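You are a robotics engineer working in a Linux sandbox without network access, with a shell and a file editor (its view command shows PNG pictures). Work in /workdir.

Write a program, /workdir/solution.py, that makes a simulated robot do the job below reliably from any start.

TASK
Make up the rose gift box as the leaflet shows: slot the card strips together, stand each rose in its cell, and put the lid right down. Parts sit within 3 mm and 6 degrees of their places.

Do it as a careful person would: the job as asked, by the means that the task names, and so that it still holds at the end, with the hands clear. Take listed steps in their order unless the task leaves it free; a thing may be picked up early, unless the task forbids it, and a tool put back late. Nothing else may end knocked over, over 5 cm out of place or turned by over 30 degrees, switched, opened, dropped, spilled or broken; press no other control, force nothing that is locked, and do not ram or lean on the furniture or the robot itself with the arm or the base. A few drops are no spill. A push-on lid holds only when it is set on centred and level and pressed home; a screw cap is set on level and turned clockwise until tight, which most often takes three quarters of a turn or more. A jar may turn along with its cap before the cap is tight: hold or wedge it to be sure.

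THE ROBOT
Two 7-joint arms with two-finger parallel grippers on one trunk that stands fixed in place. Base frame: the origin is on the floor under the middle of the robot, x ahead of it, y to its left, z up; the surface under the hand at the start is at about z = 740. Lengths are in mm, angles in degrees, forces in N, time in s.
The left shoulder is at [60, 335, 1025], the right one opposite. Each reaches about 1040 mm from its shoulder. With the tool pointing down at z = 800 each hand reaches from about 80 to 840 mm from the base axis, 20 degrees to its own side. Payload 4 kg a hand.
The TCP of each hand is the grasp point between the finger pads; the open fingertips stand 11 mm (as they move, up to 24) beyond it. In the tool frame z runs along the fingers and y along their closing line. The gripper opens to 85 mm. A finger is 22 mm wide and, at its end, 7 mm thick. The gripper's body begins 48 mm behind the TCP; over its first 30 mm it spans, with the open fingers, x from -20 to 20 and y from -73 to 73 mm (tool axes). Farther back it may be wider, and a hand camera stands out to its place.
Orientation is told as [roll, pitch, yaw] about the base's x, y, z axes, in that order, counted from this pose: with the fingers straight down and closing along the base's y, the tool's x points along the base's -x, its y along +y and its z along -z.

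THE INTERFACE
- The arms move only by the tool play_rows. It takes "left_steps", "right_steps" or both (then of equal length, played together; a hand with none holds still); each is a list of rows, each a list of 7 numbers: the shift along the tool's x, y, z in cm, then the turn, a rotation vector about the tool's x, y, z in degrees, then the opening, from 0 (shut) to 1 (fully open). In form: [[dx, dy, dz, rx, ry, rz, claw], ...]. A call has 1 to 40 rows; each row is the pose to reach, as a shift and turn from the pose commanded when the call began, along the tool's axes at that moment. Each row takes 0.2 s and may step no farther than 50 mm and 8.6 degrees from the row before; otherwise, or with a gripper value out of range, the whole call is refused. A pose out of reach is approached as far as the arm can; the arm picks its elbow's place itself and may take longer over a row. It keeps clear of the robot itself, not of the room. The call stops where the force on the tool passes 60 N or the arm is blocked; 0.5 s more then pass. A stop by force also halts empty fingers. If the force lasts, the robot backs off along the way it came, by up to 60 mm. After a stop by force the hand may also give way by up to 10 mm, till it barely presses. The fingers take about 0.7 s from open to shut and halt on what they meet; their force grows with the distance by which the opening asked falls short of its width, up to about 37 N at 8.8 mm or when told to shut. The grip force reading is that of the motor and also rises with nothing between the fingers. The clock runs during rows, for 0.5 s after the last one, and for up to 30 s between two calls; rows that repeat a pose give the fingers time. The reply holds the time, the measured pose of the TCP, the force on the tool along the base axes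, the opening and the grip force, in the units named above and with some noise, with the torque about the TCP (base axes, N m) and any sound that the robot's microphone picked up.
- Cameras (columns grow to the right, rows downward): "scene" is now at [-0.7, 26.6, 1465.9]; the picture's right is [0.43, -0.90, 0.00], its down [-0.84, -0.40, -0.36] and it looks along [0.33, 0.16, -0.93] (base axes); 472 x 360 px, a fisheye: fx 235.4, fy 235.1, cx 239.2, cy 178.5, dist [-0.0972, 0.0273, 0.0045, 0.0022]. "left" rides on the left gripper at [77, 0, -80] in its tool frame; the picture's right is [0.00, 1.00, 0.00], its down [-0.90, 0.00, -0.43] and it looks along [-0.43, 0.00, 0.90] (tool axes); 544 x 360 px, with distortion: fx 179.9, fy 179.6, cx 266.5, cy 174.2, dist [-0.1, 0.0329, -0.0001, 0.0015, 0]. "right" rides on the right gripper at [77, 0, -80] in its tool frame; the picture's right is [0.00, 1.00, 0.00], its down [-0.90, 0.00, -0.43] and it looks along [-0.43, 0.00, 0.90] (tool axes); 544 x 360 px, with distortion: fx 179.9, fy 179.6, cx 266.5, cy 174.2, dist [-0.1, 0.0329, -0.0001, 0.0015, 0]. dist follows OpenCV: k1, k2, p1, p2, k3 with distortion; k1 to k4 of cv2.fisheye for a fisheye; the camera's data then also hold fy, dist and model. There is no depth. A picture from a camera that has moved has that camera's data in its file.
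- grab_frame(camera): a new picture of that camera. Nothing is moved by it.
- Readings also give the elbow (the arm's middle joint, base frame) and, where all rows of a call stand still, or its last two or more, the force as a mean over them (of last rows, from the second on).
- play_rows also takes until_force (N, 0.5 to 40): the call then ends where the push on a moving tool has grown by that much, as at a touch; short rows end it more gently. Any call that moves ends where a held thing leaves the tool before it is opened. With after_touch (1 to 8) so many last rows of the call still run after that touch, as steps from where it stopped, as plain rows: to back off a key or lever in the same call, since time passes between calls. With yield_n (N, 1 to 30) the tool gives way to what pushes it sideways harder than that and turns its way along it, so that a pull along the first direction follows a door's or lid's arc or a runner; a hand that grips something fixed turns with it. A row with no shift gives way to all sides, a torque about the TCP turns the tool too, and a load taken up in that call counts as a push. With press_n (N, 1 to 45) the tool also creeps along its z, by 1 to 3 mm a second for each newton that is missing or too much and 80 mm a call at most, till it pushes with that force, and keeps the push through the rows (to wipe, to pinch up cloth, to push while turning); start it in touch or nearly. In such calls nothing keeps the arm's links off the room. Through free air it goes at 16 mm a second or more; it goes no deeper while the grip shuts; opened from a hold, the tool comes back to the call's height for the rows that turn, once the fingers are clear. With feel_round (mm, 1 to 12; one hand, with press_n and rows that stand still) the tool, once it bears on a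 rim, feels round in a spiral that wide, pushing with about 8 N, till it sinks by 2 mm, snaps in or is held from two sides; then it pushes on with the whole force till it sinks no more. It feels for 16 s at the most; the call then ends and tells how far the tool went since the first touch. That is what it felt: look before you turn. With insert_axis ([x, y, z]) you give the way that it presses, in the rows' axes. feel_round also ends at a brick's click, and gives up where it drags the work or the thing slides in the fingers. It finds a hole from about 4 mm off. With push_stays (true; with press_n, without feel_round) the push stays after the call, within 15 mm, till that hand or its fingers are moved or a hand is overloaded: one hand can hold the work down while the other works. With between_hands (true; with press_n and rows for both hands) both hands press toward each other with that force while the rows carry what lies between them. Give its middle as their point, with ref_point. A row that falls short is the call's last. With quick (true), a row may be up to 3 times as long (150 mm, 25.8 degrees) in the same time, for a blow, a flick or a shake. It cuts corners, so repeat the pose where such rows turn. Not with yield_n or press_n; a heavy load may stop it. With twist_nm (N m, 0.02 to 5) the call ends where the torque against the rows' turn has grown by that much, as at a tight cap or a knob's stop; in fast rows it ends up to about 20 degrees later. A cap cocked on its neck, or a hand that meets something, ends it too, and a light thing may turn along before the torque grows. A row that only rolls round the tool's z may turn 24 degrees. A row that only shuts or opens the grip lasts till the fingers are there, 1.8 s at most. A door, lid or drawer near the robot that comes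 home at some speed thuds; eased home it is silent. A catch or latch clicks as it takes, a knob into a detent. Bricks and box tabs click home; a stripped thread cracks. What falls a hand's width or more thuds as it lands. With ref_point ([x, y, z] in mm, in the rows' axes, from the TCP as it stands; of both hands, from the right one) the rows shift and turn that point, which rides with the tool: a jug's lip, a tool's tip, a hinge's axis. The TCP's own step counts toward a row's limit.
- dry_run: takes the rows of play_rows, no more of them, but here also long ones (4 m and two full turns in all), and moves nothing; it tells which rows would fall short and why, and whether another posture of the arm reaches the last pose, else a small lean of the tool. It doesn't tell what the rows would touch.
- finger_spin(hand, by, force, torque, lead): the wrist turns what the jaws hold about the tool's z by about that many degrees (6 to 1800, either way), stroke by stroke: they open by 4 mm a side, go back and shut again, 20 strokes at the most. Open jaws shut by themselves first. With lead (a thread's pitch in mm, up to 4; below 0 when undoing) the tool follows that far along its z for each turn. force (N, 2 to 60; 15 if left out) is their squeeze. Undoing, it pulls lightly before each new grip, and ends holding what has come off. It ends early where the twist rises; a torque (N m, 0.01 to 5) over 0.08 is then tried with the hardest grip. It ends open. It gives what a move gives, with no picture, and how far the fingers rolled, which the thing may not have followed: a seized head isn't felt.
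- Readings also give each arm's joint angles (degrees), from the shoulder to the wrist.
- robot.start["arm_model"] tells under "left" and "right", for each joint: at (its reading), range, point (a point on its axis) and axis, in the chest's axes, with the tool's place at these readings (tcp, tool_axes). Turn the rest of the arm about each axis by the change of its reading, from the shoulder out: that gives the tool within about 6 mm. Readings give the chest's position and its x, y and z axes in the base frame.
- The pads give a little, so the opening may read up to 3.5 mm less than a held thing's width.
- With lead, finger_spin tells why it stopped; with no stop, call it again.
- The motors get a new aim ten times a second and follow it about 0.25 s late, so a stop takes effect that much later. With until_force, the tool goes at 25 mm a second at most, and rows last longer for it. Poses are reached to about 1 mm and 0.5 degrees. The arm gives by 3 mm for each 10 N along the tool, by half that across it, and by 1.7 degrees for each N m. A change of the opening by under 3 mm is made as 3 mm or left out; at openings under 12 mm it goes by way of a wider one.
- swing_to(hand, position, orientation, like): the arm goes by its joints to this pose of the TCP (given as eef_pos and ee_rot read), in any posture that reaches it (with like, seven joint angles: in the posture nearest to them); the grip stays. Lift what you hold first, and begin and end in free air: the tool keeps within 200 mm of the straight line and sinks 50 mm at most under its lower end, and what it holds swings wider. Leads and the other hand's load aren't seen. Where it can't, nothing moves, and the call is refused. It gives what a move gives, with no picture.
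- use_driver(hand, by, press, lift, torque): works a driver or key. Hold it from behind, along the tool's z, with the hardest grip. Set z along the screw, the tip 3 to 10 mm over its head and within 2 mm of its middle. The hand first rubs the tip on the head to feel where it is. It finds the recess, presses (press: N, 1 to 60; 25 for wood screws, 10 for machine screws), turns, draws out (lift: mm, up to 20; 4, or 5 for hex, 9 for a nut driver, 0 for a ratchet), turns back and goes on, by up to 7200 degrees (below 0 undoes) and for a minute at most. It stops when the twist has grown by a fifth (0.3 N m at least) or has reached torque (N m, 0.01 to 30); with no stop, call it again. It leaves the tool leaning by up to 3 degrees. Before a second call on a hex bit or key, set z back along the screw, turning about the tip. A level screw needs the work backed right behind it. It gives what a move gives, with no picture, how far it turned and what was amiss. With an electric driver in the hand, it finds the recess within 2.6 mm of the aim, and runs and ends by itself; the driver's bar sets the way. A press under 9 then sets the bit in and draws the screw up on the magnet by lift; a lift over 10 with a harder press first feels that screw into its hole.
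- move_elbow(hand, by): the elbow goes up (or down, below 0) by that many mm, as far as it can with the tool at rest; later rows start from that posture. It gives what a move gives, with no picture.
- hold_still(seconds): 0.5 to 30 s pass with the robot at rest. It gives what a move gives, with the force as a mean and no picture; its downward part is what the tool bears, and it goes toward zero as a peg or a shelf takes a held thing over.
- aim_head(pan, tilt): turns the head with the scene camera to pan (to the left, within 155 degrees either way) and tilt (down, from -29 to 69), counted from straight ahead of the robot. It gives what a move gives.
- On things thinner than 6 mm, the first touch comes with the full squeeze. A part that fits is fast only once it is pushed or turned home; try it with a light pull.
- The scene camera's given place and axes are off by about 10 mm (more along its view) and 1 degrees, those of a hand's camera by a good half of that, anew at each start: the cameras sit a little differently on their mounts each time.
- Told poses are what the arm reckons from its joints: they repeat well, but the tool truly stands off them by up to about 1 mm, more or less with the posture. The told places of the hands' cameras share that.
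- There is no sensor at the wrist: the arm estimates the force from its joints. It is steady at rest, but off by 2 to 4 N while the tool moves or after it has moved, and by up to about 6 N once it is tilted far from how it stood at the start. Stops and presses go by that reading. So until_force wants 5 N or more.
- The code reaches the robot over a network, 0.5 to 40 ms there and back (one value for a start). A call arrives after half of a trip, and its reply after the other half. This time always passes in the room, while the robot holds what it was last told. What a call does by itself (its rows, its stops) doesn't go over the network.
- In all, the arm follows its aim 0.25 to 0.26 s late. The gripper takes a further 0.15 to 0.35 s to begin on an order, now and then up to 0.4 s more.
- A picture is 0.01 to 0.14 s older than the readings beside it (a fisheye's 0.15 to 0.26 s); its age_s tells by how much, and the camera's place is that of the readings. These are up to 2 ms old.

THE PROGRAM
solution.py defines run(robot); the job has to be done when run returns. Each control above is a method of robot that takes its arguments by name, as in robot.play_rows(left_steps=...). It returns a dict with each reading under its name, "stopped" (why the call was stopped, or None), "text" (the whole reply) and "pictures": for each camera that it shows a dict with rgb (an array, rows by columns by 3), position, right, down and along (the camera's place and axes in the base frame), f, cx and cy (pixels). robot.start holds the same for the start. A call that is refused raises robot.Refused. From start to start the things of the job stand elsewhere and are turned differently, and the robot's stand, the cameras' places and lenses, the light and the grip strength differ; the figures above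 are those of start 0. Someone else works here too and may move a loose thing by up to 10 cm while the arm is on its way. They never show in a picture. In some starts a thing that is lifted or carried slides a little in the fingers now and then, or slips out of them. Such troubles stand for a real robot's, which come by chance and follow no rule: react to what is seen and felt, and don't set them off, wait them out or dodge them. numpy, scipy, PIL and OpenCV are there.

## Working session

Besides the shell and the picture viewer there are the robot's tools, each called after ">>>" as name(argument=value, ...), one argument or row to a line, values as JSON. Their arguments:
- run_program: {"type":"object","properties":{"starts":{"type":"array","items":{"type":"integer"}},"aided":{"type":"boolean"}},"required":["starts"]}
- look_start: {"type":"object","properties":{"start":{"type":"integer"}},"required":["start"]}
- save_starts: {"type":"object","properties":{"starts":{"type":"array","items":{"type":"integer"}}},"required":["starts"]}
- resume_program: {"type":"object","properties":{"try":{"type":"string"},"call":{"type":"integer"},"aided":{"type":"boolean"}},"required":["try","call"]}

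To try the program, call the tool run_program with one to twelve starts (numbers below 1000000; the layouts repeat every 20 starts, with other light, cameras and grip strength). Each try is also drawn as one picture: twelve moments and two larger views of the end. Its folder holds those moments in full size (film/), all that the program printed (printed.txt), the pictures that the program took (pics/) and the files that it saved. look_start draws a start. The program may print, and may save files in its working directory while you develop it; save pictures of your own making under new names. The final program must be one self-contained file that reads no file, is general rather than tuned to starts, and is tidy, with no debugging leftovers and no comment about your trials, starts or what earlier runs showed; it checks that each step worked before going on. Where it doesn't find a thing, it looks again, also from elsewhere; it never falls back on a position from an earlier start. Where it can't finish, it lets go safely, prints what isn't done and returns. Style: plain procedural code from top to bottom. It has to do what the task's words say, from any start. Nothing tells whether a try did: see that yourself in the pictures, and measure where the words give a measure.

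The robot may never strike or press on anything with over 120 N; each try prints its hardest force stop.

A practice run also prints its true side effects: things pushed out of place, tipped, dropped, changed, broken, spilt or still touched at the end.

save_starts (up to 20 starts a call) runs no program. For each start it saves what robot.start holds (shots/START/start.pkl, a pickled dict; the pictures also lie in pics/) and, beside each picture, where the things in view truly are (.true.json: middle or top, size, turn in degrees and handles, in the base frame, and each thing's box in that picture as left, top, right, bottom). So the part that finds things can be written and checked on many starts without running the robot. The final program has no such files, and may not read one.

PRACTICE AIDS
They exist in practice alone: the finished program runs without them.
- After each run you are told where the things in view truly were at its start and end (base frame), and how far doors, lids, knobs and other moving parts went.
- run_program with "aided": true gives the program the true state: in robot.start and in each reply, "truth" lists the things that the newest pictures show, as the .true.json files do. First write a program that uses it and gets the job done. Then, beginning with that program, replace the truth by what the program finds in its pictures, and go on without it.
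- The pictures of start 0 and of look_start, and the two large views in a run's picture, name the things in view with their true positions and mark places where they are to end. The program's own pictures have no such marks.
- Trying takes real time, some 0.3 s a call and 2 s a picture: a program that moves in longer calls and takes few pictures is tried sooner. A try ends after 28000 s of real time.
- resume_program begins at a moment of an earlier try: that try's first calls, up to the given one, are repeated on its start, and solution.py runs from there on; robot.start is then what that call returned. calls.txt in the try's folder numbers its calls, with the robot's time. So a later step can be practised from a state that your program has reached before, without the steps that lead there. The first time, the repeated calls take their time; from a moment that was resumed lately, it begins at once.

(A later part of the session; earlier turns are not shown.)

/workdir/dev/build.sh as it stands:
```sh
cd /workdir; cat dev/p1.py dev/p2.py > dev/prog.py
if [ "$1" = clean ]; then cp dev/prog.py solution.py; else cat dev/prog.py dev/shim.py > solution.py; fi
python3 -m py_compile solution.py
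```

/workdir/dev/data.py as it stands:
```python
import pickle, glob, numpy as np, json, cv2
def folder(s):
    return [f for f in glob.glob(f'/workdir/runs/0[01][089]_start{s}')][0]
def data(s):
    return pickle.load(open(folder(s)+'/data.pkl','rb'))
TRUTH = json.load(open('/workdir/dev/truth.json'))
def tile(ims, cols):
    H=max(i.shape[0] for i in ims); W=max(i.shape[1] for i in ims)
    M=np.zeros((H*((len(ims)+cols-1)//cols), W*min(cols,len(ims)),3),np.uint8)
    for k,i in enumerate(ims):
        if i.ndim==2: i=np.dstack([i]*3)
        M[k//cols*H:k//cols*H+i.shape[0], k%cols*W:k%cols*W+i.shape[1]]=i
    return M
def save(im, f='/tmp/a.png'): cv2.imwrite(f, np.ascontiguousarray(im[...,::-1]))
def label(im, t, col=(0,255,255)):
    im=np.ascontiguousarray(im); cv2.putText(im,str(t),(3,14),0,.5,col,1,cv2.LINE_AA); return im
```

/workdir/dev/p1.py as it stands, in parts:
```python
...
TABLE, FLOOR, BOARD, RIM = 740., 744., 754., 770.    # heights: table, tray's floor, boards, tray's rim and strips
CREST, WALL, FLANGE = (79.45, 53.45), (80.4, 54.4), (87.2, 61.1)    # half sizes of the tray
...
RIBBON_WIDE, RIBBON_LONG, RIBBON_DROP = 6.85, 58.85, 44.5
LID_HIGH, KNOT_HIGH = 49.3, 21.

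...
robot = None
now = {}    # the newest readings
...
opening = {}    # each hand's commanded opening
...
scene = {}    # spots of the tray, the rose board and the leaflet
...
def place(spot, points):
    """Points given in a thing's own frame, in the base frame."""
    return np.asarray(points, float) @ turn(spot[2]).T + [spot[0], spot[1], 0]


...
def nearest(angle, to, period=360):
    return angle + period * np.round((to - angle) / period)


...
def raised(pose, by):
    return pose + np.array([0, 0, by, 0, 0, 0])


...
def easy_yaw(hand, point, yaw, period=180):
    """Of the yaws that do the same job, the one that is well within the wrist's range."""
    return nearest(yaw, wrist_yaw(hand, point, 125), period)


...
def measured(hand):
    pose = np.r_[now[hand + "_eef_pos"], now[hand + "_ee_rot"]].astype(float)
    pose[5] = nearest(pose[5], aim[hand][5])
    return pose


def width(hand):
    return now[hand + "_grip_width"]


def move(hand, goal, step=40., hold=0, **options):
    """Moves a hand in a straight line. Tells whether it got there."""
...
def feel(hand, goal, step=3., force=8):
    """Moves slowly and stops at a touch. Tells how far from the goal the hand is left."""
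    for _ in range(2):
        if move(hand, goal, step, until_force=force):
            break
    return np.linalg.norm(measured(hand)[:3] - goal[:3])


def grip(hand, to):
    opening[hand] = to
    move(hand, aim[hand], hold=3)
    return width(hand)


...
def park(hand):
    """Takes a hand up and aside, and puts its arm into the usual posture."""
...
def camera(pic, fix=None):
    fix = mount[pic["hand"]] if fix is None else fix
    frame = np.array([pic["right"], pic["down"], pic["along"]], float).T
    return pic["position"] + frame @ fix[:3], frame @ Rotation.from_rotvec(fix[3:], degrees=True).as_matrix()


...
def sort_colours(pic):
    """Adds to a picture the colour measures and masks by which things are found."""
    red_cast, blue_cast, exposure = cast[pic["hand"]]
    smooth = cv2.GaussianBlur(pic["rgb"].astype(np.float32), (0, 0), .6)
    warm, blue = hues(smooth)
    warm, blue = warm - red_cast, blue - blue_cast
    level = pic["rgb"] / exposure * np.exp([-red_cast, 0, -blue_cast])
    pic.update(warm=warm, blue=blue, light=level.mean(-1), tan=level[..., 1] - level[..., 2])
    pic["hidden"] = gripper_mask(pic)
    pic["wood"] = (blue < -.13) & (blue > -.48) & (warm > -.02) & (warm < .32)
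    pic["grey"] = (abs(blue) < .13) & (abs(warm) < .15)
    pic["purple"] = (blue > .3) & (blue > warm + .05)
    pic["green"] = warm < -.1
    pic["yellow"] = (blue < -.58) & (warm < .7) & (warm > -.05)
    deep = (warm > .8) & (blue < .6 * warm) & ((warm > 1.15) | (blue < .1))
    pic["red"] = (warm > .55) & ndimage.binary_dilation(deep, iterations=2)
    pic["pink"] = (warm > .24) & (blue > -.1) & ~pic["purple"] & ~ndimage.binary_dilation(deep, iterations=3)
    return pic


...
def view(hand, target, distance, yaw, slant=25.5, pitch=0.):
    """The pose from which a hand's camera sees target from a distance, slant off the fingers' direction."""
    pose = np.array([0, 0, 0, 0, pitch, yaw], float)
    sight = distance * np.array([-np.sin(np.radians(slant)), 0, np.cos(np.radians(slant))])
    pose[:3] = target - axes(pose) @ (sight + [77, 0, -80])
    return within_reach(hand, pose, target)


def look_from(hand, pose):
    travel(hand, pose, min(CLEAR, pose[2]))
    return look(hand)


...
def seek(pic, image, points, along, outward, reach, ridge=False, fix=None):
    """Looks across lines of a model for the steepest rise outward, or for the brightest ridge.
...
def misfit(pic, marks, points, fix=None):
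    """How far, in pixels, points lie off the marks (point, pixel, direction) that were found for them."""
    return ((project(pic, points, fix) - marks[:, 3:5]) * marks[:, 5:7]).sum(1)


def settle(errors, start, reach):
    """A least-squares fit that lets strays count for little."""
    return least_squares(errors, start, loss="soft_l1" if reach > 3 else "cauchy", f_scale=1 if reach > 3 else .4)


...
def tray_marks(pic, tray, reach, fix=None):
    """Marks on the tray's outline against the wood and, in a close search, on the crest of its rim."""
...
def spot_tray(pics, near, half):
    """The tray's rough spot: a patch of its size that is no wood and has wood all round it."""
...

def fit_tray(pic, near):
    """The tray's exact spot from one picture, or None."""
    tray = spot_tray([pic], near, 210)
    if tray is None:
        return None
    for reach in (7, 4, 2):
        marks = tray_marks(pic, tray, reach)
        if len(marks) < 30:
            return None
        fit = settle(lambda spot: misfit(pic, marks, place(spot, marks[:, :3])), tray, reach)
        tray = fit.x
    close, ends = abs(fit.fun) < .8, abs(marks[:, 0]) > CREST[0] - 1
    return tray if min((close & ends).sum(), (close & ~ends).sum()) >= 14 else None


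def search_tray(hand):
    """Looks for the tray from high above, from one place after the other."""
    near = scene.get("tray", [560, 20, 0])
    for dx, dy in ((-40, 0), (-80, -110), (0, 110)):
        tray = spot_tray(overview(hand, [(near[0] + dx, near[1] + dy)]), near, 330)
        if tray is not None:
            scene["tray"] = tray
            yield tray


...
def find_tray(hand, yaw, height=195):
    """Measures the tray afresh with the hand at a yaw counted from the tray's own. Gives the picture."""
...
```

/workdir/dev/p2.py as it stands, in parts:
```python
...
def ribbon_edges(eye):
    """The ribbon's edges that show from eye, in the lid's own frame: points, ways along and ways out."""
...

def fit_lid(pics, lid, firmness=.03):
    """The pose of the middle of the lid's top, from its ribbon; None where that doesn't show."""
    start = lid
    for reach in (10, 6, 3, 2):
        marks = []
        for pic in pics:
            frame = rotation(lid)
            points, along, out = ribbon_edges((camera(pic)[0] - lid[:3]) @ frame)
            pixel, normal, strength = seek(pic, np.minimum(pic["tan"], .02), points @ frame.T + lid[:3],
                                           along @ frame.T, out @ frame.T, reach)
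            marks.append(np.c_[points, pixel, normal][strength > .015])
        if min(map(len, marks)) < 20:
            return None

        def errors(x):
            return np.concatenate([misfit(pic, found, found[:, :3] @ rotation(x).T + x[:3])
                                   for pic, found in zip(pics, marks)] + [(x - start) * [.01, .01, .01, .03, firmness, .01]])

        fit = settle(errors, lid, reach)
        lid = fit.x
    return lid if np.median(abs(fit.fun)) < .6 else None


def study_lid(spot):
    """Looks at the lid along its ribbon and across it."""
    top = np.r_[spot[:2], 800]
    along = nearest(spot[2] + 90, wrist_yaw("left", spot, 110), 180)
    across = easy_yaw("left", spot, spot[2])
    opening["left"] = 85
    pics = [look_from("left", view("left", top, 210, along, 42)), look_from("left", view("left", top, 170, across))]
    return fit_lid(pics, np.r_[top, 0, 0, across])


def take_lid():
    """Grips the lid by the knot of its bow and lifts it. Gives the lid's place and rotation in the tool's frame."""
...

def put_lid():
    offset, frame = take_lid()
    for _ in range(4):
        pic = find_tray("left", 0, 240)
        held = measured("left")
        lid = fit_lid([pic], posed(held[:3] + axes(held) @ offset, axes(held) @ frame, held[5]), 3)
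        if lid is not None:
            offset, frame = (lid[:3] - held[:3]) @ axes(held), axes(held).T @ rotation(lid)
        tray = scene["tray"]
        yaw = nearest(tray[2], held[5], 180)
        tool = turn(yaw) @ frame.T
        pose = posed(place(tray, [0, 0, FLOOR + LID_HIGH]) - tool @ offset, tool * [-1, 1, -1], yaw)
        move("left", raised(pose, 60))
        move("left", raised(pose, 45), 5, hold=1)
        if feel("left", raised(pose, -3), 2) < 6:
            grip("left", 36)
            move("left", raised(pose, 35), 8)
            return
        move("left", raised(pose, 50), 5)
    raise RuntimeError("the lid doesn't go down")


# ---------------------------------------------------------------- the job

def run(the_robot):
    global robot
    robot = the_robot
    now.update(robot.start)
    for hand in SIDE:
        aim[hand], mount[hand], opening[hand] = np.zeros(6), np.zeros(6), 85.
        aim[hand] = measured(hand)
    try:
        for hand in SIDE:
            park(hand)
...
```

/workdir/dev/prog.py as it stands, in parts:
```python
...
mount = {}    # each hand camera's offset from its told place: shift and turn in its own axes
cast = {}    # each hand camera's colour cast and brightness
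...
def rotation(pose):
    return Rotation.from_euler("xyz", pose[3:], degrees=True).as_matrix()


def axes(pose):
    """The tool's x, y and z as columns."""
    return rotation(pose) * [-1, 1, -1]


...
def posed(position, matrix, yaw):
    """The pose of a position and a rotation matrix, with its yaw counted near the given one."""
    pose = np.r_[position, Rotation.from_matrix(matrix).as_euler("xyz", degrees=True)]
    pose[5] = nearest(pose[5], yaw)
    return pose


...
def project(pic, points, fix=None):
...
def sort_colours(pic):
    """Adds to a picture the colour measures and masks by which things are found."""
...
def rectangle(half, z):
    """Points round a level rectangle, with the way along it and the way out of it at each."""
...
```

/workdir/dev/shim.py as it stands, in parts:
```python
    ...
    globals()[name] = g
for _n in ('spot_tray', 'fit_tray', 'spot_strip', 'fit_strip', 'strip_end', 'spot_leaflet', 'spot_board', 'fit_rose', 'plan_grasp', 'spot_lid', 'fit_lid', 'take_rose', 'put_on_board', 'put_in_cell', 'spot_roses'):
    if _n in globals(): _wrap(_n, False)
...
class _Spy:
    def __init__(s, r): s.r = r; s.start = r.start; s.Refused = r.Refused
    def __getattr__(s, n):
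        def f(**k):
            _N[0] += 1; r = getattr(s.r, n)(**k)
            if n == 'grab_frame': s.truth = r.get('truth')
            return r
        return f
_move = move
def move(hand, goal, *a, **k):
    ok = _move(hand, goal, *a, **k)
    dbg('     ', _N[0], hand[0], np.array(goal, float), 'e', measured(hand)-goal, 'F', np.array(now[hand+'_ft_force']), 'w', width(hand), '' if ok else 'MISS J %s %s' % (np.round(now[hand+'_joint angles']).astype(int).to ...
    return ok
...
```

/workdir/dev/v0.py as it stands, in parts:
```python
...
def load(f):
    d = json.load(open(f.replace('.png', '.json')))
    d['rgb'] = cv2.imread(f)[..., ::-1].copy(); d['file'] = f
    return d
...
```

View /tmp/a.png

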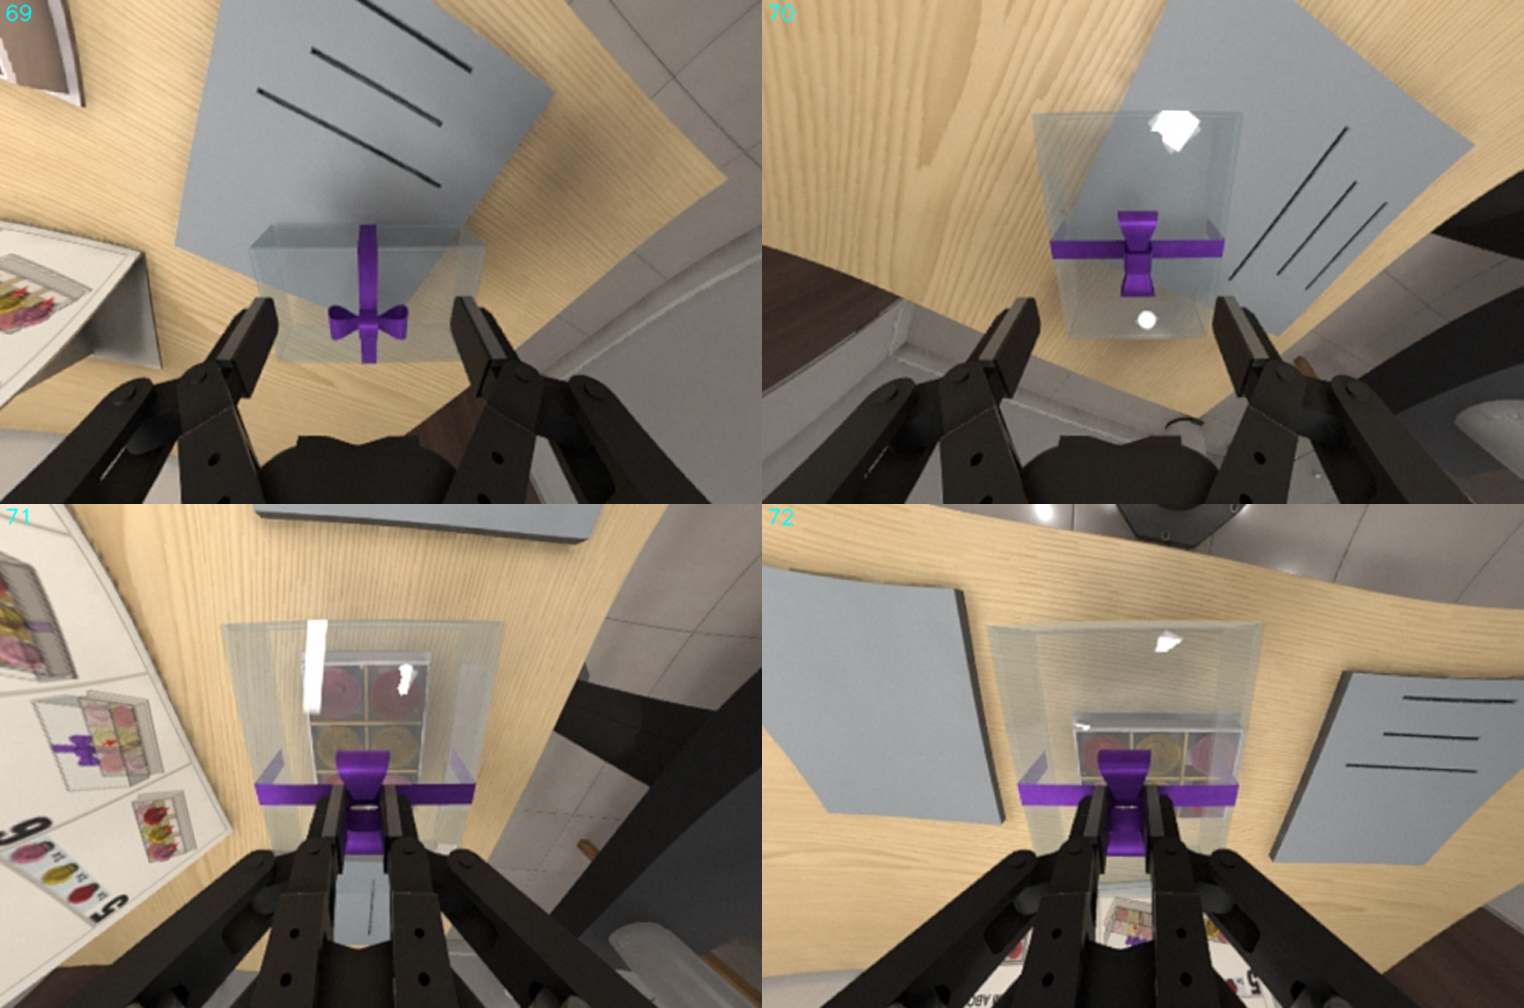

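```bash
cd /workdir && cat > dev/ev.py <<'EOF'
"""Evaluate a state (truth list): offsets of parts from their places."""
import numpy as np, pickle, sys
def turn(y):
    c,s=np.cos(np.radians(y)),np.sin(np.radians(y)); return np.array([[c,-s],[s,c]])
def report(truth, tray=None):
    t=[x for x in truth if x['name']=='gift tray']
    if not t: return 'no tray'
    t=t[0]; c=np.array(t['centre'][:2]); yaw=t['yaw']
    out=['tray %s y%s'%(t['centre'],yaw)]
    for x in truth:
        p=(np.array(x['centre'][:2])-c)@turn(yaw); z=x['centre'][2]
        if np.abs(p).max()>100: continue
        if x['name']=='rolled rose':
            q=np.array([np.round(p[0]/52.5)*52.5,np.sign(p[1])*26.25]); out.append('R(%.1f,%.1f z%d t%d)'%(*(p-q),z,x['tilt']))
        elif 'strip' in x['name'] and 'board' not in x['name']:
            out.append('S(%.1f,%.1f z%d y%d t%d)'%(*p,z,(x['yaw']-yaw)%180,x['tilt']))
        elif 'lid' in x['name']: out.append('L(%.1f,%.1f z%d y%d t%d)'%(*p,z,(x['yaw']-yaw+90)%180-90,x['tilt']))
    return ' '.join(out)
if __name__=='__main__':
    D=pickle.load(open(sys.argv[1]+'/data.pkl','rb'))
    for i in map(int,sys.argv[2:]): print(i, report(D[i]['truth']))
EOF
python3 dev/ev.py runs/012_start9 30 32 39 46 53 60 67 71; python3 -c "
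import pickle
D=pickle.load(open('runs/012_start2/data.pkl','rb')); print(len(D))
D=pickle.load(open('runs/012_start9/data.pkl','rb')); print(D[67]['truth'][:3], D[67]['scene'])"; grep -n 'pic .*clear lid' runs/012_start2/log.txt | head -3;  grep -A1 'put_in_cell' runs/012_start2/log.txt | grep -c pic
```

```text
30 tray [634.0, -12.0, 755.0] y-81.0 S(0.0,0.0 z757 y0 t0) S(-26.3,0.1 z757 y90 t0) S(25.3,0.0 z757 y90 t0) R(-11.8,16.0 z858 t1)
32 tray [634.0, -12.0, 755.0] y-81.0 S(0.0,0.0 z757 y0 t0) S(-26.3,0.1 z757 y90 t0) S(25.3,0.0 z757 y90 t0) R(0.2,1.3 z764 t0)
39 tray [634.0, -12.0, 755.0] y-81.0 S(0.0,0.0 z757 y0 t0) S(-26.3,0.1 z757 y90 t0) S(25.3,0.0 z757 y90 t0) R(0.1,0.1 z764 t0) R(0.2,1.3 z764 t0)
46 tray [634.0, -12.0, 755.0] y-81.0 S(0.0,0.0 z757 y0 t0) S(-26.3,0.1 z757 y90 t0) S(25.3,0.0 z757 y90 t0) R(0.1,0.1 z764 t0) R(0.2,-0.2 z764 t0) R(0.2,1.3 z764 t0)
53 tray [634.0, -12.0, 755.0] y-81.0 S(0.0,0.0 z757 y0 t0) S(-26.3,0.1 z757 y90 t0) S(25.3,0.0 z757 y90 t0) R(0.1,0.1 z764 t0) R(-1.2,0.3 z764 t0) R(0.2,-0.2 z764 t0) R(0.2,1.3 z764 t0)
60 tray [634.0, -12.0, 755.0] y-81.0 S(0.0,0.0 z757 y0 t0) S(-26.3,0.1 z757 y90 t0) S(25.3,0.0 z757 y90 t0) R(0.1,0.1 z764 t0) R(-1.2,0.3 z764 t0) R(0.2,-0.2 z764 t0) R(-0.1,-0.1 z764 t0) R(0.2,1.3 z764 t0)
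67 tray [634.0, -12.0, 755.0] y-81.0 S(0.0,0.0 z757 y0 t0) S(-26.3,0.1 z757 y90 t0) S(25.3,0.0 z757 y90 t0) R(-1.0,-0.1 z764 t0) R(0.1,0.1 z764 t0) R(-1.2,0.3 z764 t0) R(0.2,-0.2 z764 t0) R(-0.1,-0.1 z764 t0) R(0.2,1.3 z764 t0)
71 tray [634.0, -12.0, 755.0] y-81.0 S(0.0,0.0 z757 y0 t0) S(-26.3,0.1 z757 y90 t0) S(25.3,0.0 z757 y90 t0) R(-1.0,-0.1 z764 t0) R(0.1,0.1 z764 t0) R(-1.2,0.3 z764 t0) R(0.2,-0.2 z764 t0) R(-0.1,-0.1 z764 t0) R(0.2,1.3 z764 t0) L(25.2,-0.9 z865 y0 t1)
89
[{'name': 'gift tray', 'centre': [634.0, -12.0, 755.0], 'size': [174.0, 122.0, 30.0], 'yaw': -81.0, 'tilt': 0, 'foot_top_z': [740.0, 770.0]}, {'name': 'long card strip', 'centre': [634.0, -12.0, 757.0], 'size': [155.0, 2.0, 26.0], 'yaw': -81.0, 'tilt': 0, 'foot_top_z': [744.0, 770.0]}, {'name': 'short card strip', 'centre': [630.0, 14.0, 757.0], 'size': [102.0, 2.0, 26.0], 'yaw': -171.0, 'tilt': 0, 'foot_top_z': [744.0, 770.0]}] {'tray': array([633.5163321 , -11.26809491, -81.37282198]), 'board': array([ 626., -314.,    6.]), 'leaflet': array([853.51636595, -49.32931644,  16.        ]), 'seen': {'colour': 'yellow', 'centre': array([607.66669109, -16.45351179, 764.21335377]), 'axis': array([ 4.09629724e-07, -6.67474629e-06,  1.00000000e+00]), 'tilt': np.float64(0.0003831541699517072)}}
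523:    pic 85 call 413 clear lid[542.0, -3.0, 865.0] y5.0 t1
534:    pic 86 call 422 clear lid[491.0, 197.0, 865.0] y179.0 t0
545:    pic 87 call 430 clear lid[581.0, 301.0, 865.0] y180.0 t1
0
```

```bash
cd /workdir && cat > dev/l1.py <<'EOF'
import sys,pickle; sys.path.insert(0,'dev')
from data import *
import prog as P
from prog import *
def load(run,i):
    D=pickle.load(open(f'runs/{run}/data.pkl','rb')); p=dict(D[i]); P.mount[p['hand']]=p['mount']; P.cast[p['hand']]=p['cast']; return sort_colours(p)
if __name__=='__main__':
  ims=[]
  for run,i in [('012_start9',71),('012_start2',85),('012_start2',86),('012_start2',88)]:
    p=load(run,i); held=p['pose']
    t=[x for x in p['truth'] if x['name']=='clear lid']
    lid=posed(held[:3]+axes(held)@[0,0,27], axes(held)@np.diag([-1.,1,-1]), held[5])
    print(run,i,held.round(1),t[0]['centre'],t[0]['yaw'],t[0]['tilt'])
    im=np.clip(128+p['tan']*600,0,255).astype(np.uint8); im=cv2.resize(np.dstack([im]*3),None,fx=3,fy=3,interpolation=cv2.INTER_CUBIC)
    for z,half in ((0,(85,59)),(-49.3,(85,59))):
        pts=rectangle(half,z)[0]@rotation(lid).T+lid[:3]
        for u in project(p,pts): cv2.circle(im,tuple(((u+.5)*3).astype(int)),1,(255,0,0),-1)
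    ims.append(im[200:800,400:1200])
  save(tile(ims,2))
EOF
python3 dev/l1.py
```

```text
012_start9 71 [ 6.374e+02 -3.720e+01  9.069e+02  1.000e-01 -1.000e-01  9.880e+01] [637.0, -37.0, 865.0] 99.0 1
012_start2 85 [ 5.426e+02 -3.500e+00  9.063e+02  1.000e-01  2.000e-01  4.400e+00] [542.0, -3.0, 865.0] 5.0 1
012_start2 86 [ 4.916e+02  1.964e+02  9.070e+02 -2.000e-01 -1.000e-01  1.794e+02] [491.0, 197.0, 865.0] 179.0 0
012_start2 88 [ 5.766e+02  2.022e+02  9.062e+02 -2.000e-01 -1.000e-01  1.797e+02] [576.0, 202.0, 865.0] 180.0 1
```

View /tmp/a.png

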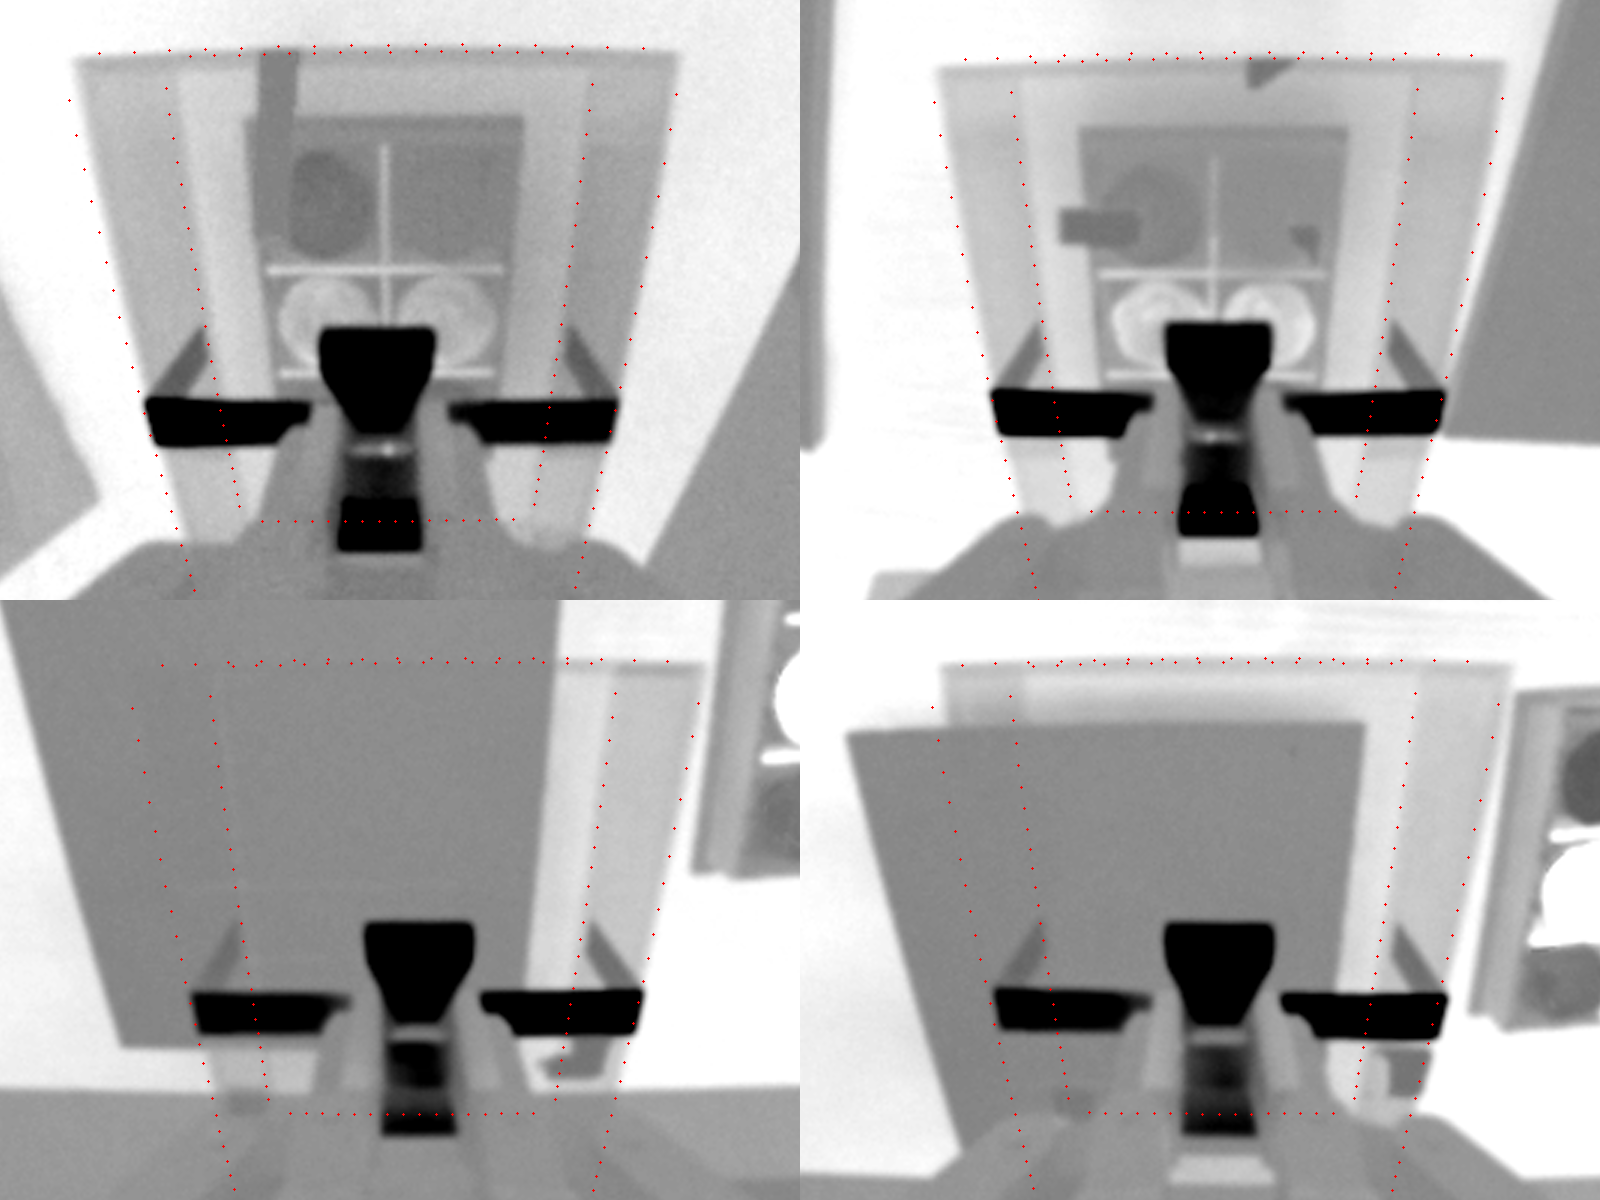

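```bash
cd /workdir && python3 - <<'EOF'
import re
s=open('dev/p2.py').read()
a=s.index('def fit_lid'); b=s.index('def study_lid')
s=s[:a]+'''def lid_marks(pic, lid, reach):
    """Marks on the ribbon's edges and on the outline of the lid's top, which tints the wood behind it."""
    frame = rotation(lid)
    eye = (camera(pic)[0] - lid[:3]) @ frame
    points, along, out = rectangle(LID_TOP, 0)
    shows = (((eye - points) * out).sum(1) < 0) & (abs(points[:, 0]) > 12)
    marks = []
    for image, (points, along, out) in ((np.minimum(pic["tan"], .02), ribbon_edges(eye)),
                                        (np.maximum(pic["tan"], 0), (points[shows], along[shows], out[shows]))):
        pixel, normal, strength = seek(pic, image, points @ frame.T + lid[:3], along @ frame.T, out @ frame.T, reach)
        marks.append(np.c_[points, pixel, normal][strength > .015])
    return marks


def fit_lid(pics, lid, trust=(.01, .01, .01, .03, .03, .01)):
    """The pose of the middle of the lid's top, from a rough one with this trust in its parts; or None."""
    start = lid
    for reach in (10, 6, 3, 2):
        marks = [lid_marks(pic, lid, reach) for pic in pics]
        if min(len(ribbon) for ribbon, _ in marks) < 20:
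            return None
        marks = [np.concatenate(found) for found in marks]

        def errors(x):
            return np.concatenate([misfit(pic, found, found[:, :3] @ rotation(x).T + x[:3])
                                   for pic, found in zip(pics, marks)] + [(x - start) * trust])

        fit = settle(errors, lid, reach)
        lid = fit.x
    return lid if np.median(abs(fit.fun)) < .6 else None


'''+s[b:]
open('dev/p2.py','w').write(s)
s=open('dev/p1.py').read()
s=s.replace("LID_HIGH, KNOT_HIGH = 49.3, 21.","LID_TOP, LID_HIGH = (84.3, 58.3), 49.3")
s=s.replace('''    pic["grey"] = (abs(blue) < .13) & (abs(warm) < .15)\n''','')
open('dev/p1.py','w').write(s)
EOF
sh dev/build.sh; cat > dev/l2.py <<'EOF'
import sys; sys.path.insert(0,'dev')
from l1 import *
np.set_printoptions(suppress=True,precision=1,linewidth=150)
for top in [(84.3,58.3),(84,58),(83.6,57.6)]:
  P.LID_TOP=top; print(top)
  for run,i in [('012_start9',71),('012_start9',72),('012_start9',74),('012_start2',85),('012_start2',86),('012_start2',88)]:
    p=load(run,i); held=p['pose']
    t=[x for x in p['truth'] if x['name']=='clear lid'][0]
    lid=posed(held[:3]+axes(held)@[0,0,27], axes(held)@np.diag([-1.,1,-1]), held[5])
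    f=fit_lid([p],lid)
    m=lid_marks(p,f,2)
    c=f[:3]+rotation(f)@[0,0,-14.3]
    print(run,i,'rel',(f[:3]-lid[:3])@rotation(lid),Rotation.from_matrix(rotation(lid).T@rotation(f)).as_rotvec(degrees=True),'centre err',c-t['centre'],'yaw',round(f[5],1),t['yaw'],t['tilt'],[len(x) for x in m], [np.round(np.median(abs(misfit(p,x,x[:,:3]@rotation(f).T+f[:3]))),2) for x in m])
EOF
python3 dev/l2.py
```

```text
(84.3, 58.3)
012_start9 71 rel [-0.4  0.8  0. ] [ 0.3 -0.6  0. ] centre err [-0.5 -0.5  0.6] yaw 98.8 99.0 1 [42, 40] [np.float64(0.35), np.float64(0.16)]
012_start9 72 rel [-0.1 -0.4  0.4] [ 1.5 -3.   0.2] centre err [-0.5  0.2  0.5] yaw 9.2 9.0 3 [41, 38] [np.float64(0.08), np.float64(0.31)]
012_start9 74 rel [0.2 0.8 0.5] [ 1.2 -2.5  0.2] centre err [-1.2 -0.6  0.3] yaw 99.1 99.0 3 [42, 40] [np.float64(0.28), np.float64(0.17)]
012_start2 85 rel [0.2 0.5 0.6] [ 0.2 -0.5  0.1] centre err [0.8 0.2 0.6] yaw 4.5 5.0 1 [42, 37] [np.float64(0.16), np.float64(0.11)]
012_start2 86 rel [-0.2  0.1  0. ] [0.8 2.1 0.6] centre err [ 1.3 -0.7  0.7] yaw 180.0 179.0 0 [42, 12] [np.float64(0.08), np.float64(0.12)]
012_start2 88 rel [-1.   0.7  1.1] [ 1.5  0.5 -0.2] centre err [ 1.6 -0.8  1. ] yaw 179.5 180.0 1 [41, 26] [np.float64(0.24), np.float64(0.16)]
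(84, 58)
012_start9 71 rel [-0.6  0.8  0.4] [ 0.3 -0.4  0. ] centre err [-0.5 -0.8  1. ] yaw 98.8 99.0 1 [42, 40] [np.float64(0.37), np.float64(0.12)]
012_start9 72 rel [-0.3 -0.3  0.7] [ 1.5 -2.8  0.2] centre err [-0.9  0.1  0.8] yaw 9.2 9.0 3 [41, 38] [np.float64(0.09), np.float64(0.27)]
012_start9 74 rel [-0.1  0.8  0.9] [ 1.2 -2.3  0.3] centre err [-1.3 -0.9  0.7] yaw 99.1 99.0 3 [43, 40] [np.float64(0.31), np.float64(0.16)]
012_start2 85 rel [-0.   0.5  1. ] [ 0.2 -0.2  0.1] centre err [0.4 0.1 1. ] yaw 4.5 5.0 1 [42, 37] [np.float64(0.27), np.float64(0.11)]
012_start2 86 rel [-0.3  0.2  0.2] [0.7 2.3 0.5] centre err [ 1.4 -0.8  0.9] yaw 179.9 179.0 0 [42, 12] [np.float64(0.07), np.float64(0.13)]
012_start2 88 rel [-1.3  0.4  1.6] [ 1.6  1.6 -0.2] centre err [ 2.2 -0.4  1.6] yaw 179.5 180.0 1 [41, 9] [np.float64(0.16), np.float64(0.26)]
(83.6, 57.6)
012_start9 71 rel [-1.   0.9  0.9] [ 0.2 -0.1  0. ] centre err [-0.4 -1.3  1.5] yaw 98.8 99.0 1 [43, 40] [np.float64(0.47), np.float64(0.12)]
012_start9 72 rel [-0.7 -0.3  1.3] [ 1.5 -2.6  0.2] centre err [-1.3  0.1  1.4] yaw 9.2 9.0 3 [41, 37] [np.float64(0.12), np.float64(0.2)]
012_start9 74 rel [-0.5  0.9  1.4] [ 1.2 -2.   0.3] centre err [-1.3 -1.3  1.2] yaw 99.2 99.0 3 [43, 40] [np.float64(0.38), np.float64(0.18)]
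012_start2 85 rel [-0.4  0.5  1.5] [0.2 0.  0.1] centre err [0.  0.1 1.5] yaw 4.5 5.0 1 [42, 37] [np.float64(0.57), np.float64(0.13)]
012_start2 86 rel [-0.4  0.5  0.3] [0.3 2.4 0.2] centre err [ 1.5 -1.   1. ] yaw 179.6 179.0 0 [42, 12] [np.float64(0.09), np.float64(0.27)]
012_start2 88 rel [-1.6  1.2  2. ] [ 1.5 -0.1 -0.2] centre err [ 2.1 -1.3  1.9] yaw 179.5 180.0 1 [41, 26] [np.float64(0.41), np.float64(0.16)]
```

```bash
cd /workdir && python3 - <<'EOF'
s=open('dev/p2.py').read()
a=s.index('def put_lid'); b=s.index('# ---------------------------------------------------------------- the job')
s=s[:a]+'''def put_lid():
    find_tray("left", 0)
    offset, frame = take_lid()
    for _ in range(4):
        tray = scene["tray"]
        pic = look_from("left", view("left", place(tray, [0, 0, RIM]), 240, easy_yaw("left", tray, tray[2])))
        if width("left") < 8:
            offset, frame = take_lid()
            continue
        tracked = track_tray(pic, tray)
        if tracked is None or abs(tracked - tray).max() > 3:
            park("left")
            find_tray("right", 0)
            park("right")
            continue
        held = measured("left")
        lid = fit_lid([pic], posed(held[:3] + axes(held) @ offset, axes(held) @ frame, held[5]))
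        if lid is not None:
            offset, frame = (lid[:3] - held[:3]) @ axes(held), axes(held).T @ rotation(lid)
        yaw = nearest(tray[2], held[5], 180)
        tool = turn(yaw) @ frame.T
        pose = posed(place(tray, [0, 0, FLOOR + LID_HIGH]) - tool @ offset, tool * [-1, 1, -1], yaw)
        move("left", raised(pose, 60))
        move("left", raised(pose, 45), 5, hold=1)
        if feel("left", raised(pose, -3), 2) < 6:
            grip("left", 36)
            move("left", raised(pose, 35), 8)
            return
        move("left", raised(pose, 50), 5)
    raise RuntimeError("the lid doesn't go down")


'''+s[b:]
open('dev/p2.py','w').write(s)
s=open('dev/p1.py').read()
a=s.index('def fit_tray'); b=s.index('def search_tray')
s=s[:a]+'''def track_tray(pic, tray):
    """The tray's exact spot from one picture and a rough spot; or None."""
    for reach in (7, 4, 2):
        marks = tray_marks(pic, tray, reach)
        if len(marks) < 30:
            return None
        fit = settle(lambda spot: misfit(pic, marks, place(spot, marks[:, :3])), tray, reach)
        tray = fit.x
    close, ends = abs(fit.fun) < .8, abs(marks[:, 0]) > CREST[0] - 1
    return tray if min((close & ends).sum(), (close & ~ends).sum()) >= 14 else None


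def fit_tray(pic, near):
    tray = spot_tray([pic], near, 210)
    return None if tray is None else track_tray(pic, tray)


'''+s[b:]
open('dev/p1.py','w').write(s)
s=open('dev/shim.py').read()
s=s.replace("if n == 'grab_frame': s.truth = r.get('truth')","s.truth = r.get('truth') or getattr(s, 'truth', None) if n != 'grab_frame' else r.get('truth')")
s=s.replace("s.start = r.start;","s.start = r.start; s.truth = None;")
s=s.replace("'fit_tray',","'fit_tray', 'track_tray',")
s=s.replace("*[l for l in now['text']","*_held(hand), *[l for l in now['text']")
s=s.replace("_move = move\n",'''def _held(hand):
    m = measured(hand)
    return ['H:%s%s y%.0f t%s' % (t['name'][:8], np.round((t['centre'] - m[:3]) @ axes(m)).astype(int).tolist(), (t['yaw'] - m[5]) % 360, t['tilt']) for t in robot.truth or []
            if opening[hand] < width(hand) - .8 and 'board' not in t['name'] and np.linalg.norm(np.array(t['centre']) - m[:3] - 30 * axes(m)[:, 2]) < 45][:1]
_move = move
''')
open('dev/shim.py','w').write(s)
EOF
sh dev/build.sh; cat > dev/l3.py <<'EOF'
import sys; sys.path.insert(0,'dev')
from l1 import *
np.set_printoptions(suppress=True,precision=1,linewidth=150)
for run,i in [('012_start9',71),('012_start9',72),('012_start9',74),('012_start2',85)]:
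    p=load(run,i); t=[x for x in p['truth'] if x['name']=='gift tray'][0]
    tr=np.r_[t['centre'][:2],t['yaw']]
    print(tr,[track_tray(p,tr+d) for d in ([0,0,0],[2,2,1],[10,0,0],[0,10,0],[0,52,0],[0,0,20],[30,30,0])])
EOF
python3 dev/l3.py
```

```text
[634. -12. -81.] [array([633.6, -11.7, -81.2]), array([633.6, -11.7, -81.2]), array([633.6, -11.7, -81.2]), array([633.6, -11.7, -81.2]), None, None, None]
[633. -10. -81.] [None, None, None, None, None, None, None]
[633. -10. -81.] [array([632.9, -10. , -81.3]), array([632.9, -10. , -81.3]), None, None, None, None, None]
[ 569.    0. -176.] [array([ 569.9,   -0.7, -176. ]), array([ 569.9,   -0.7, -176. ]), array([ 569.9,   -0.7, -176. ]), None, None, None, None]
```

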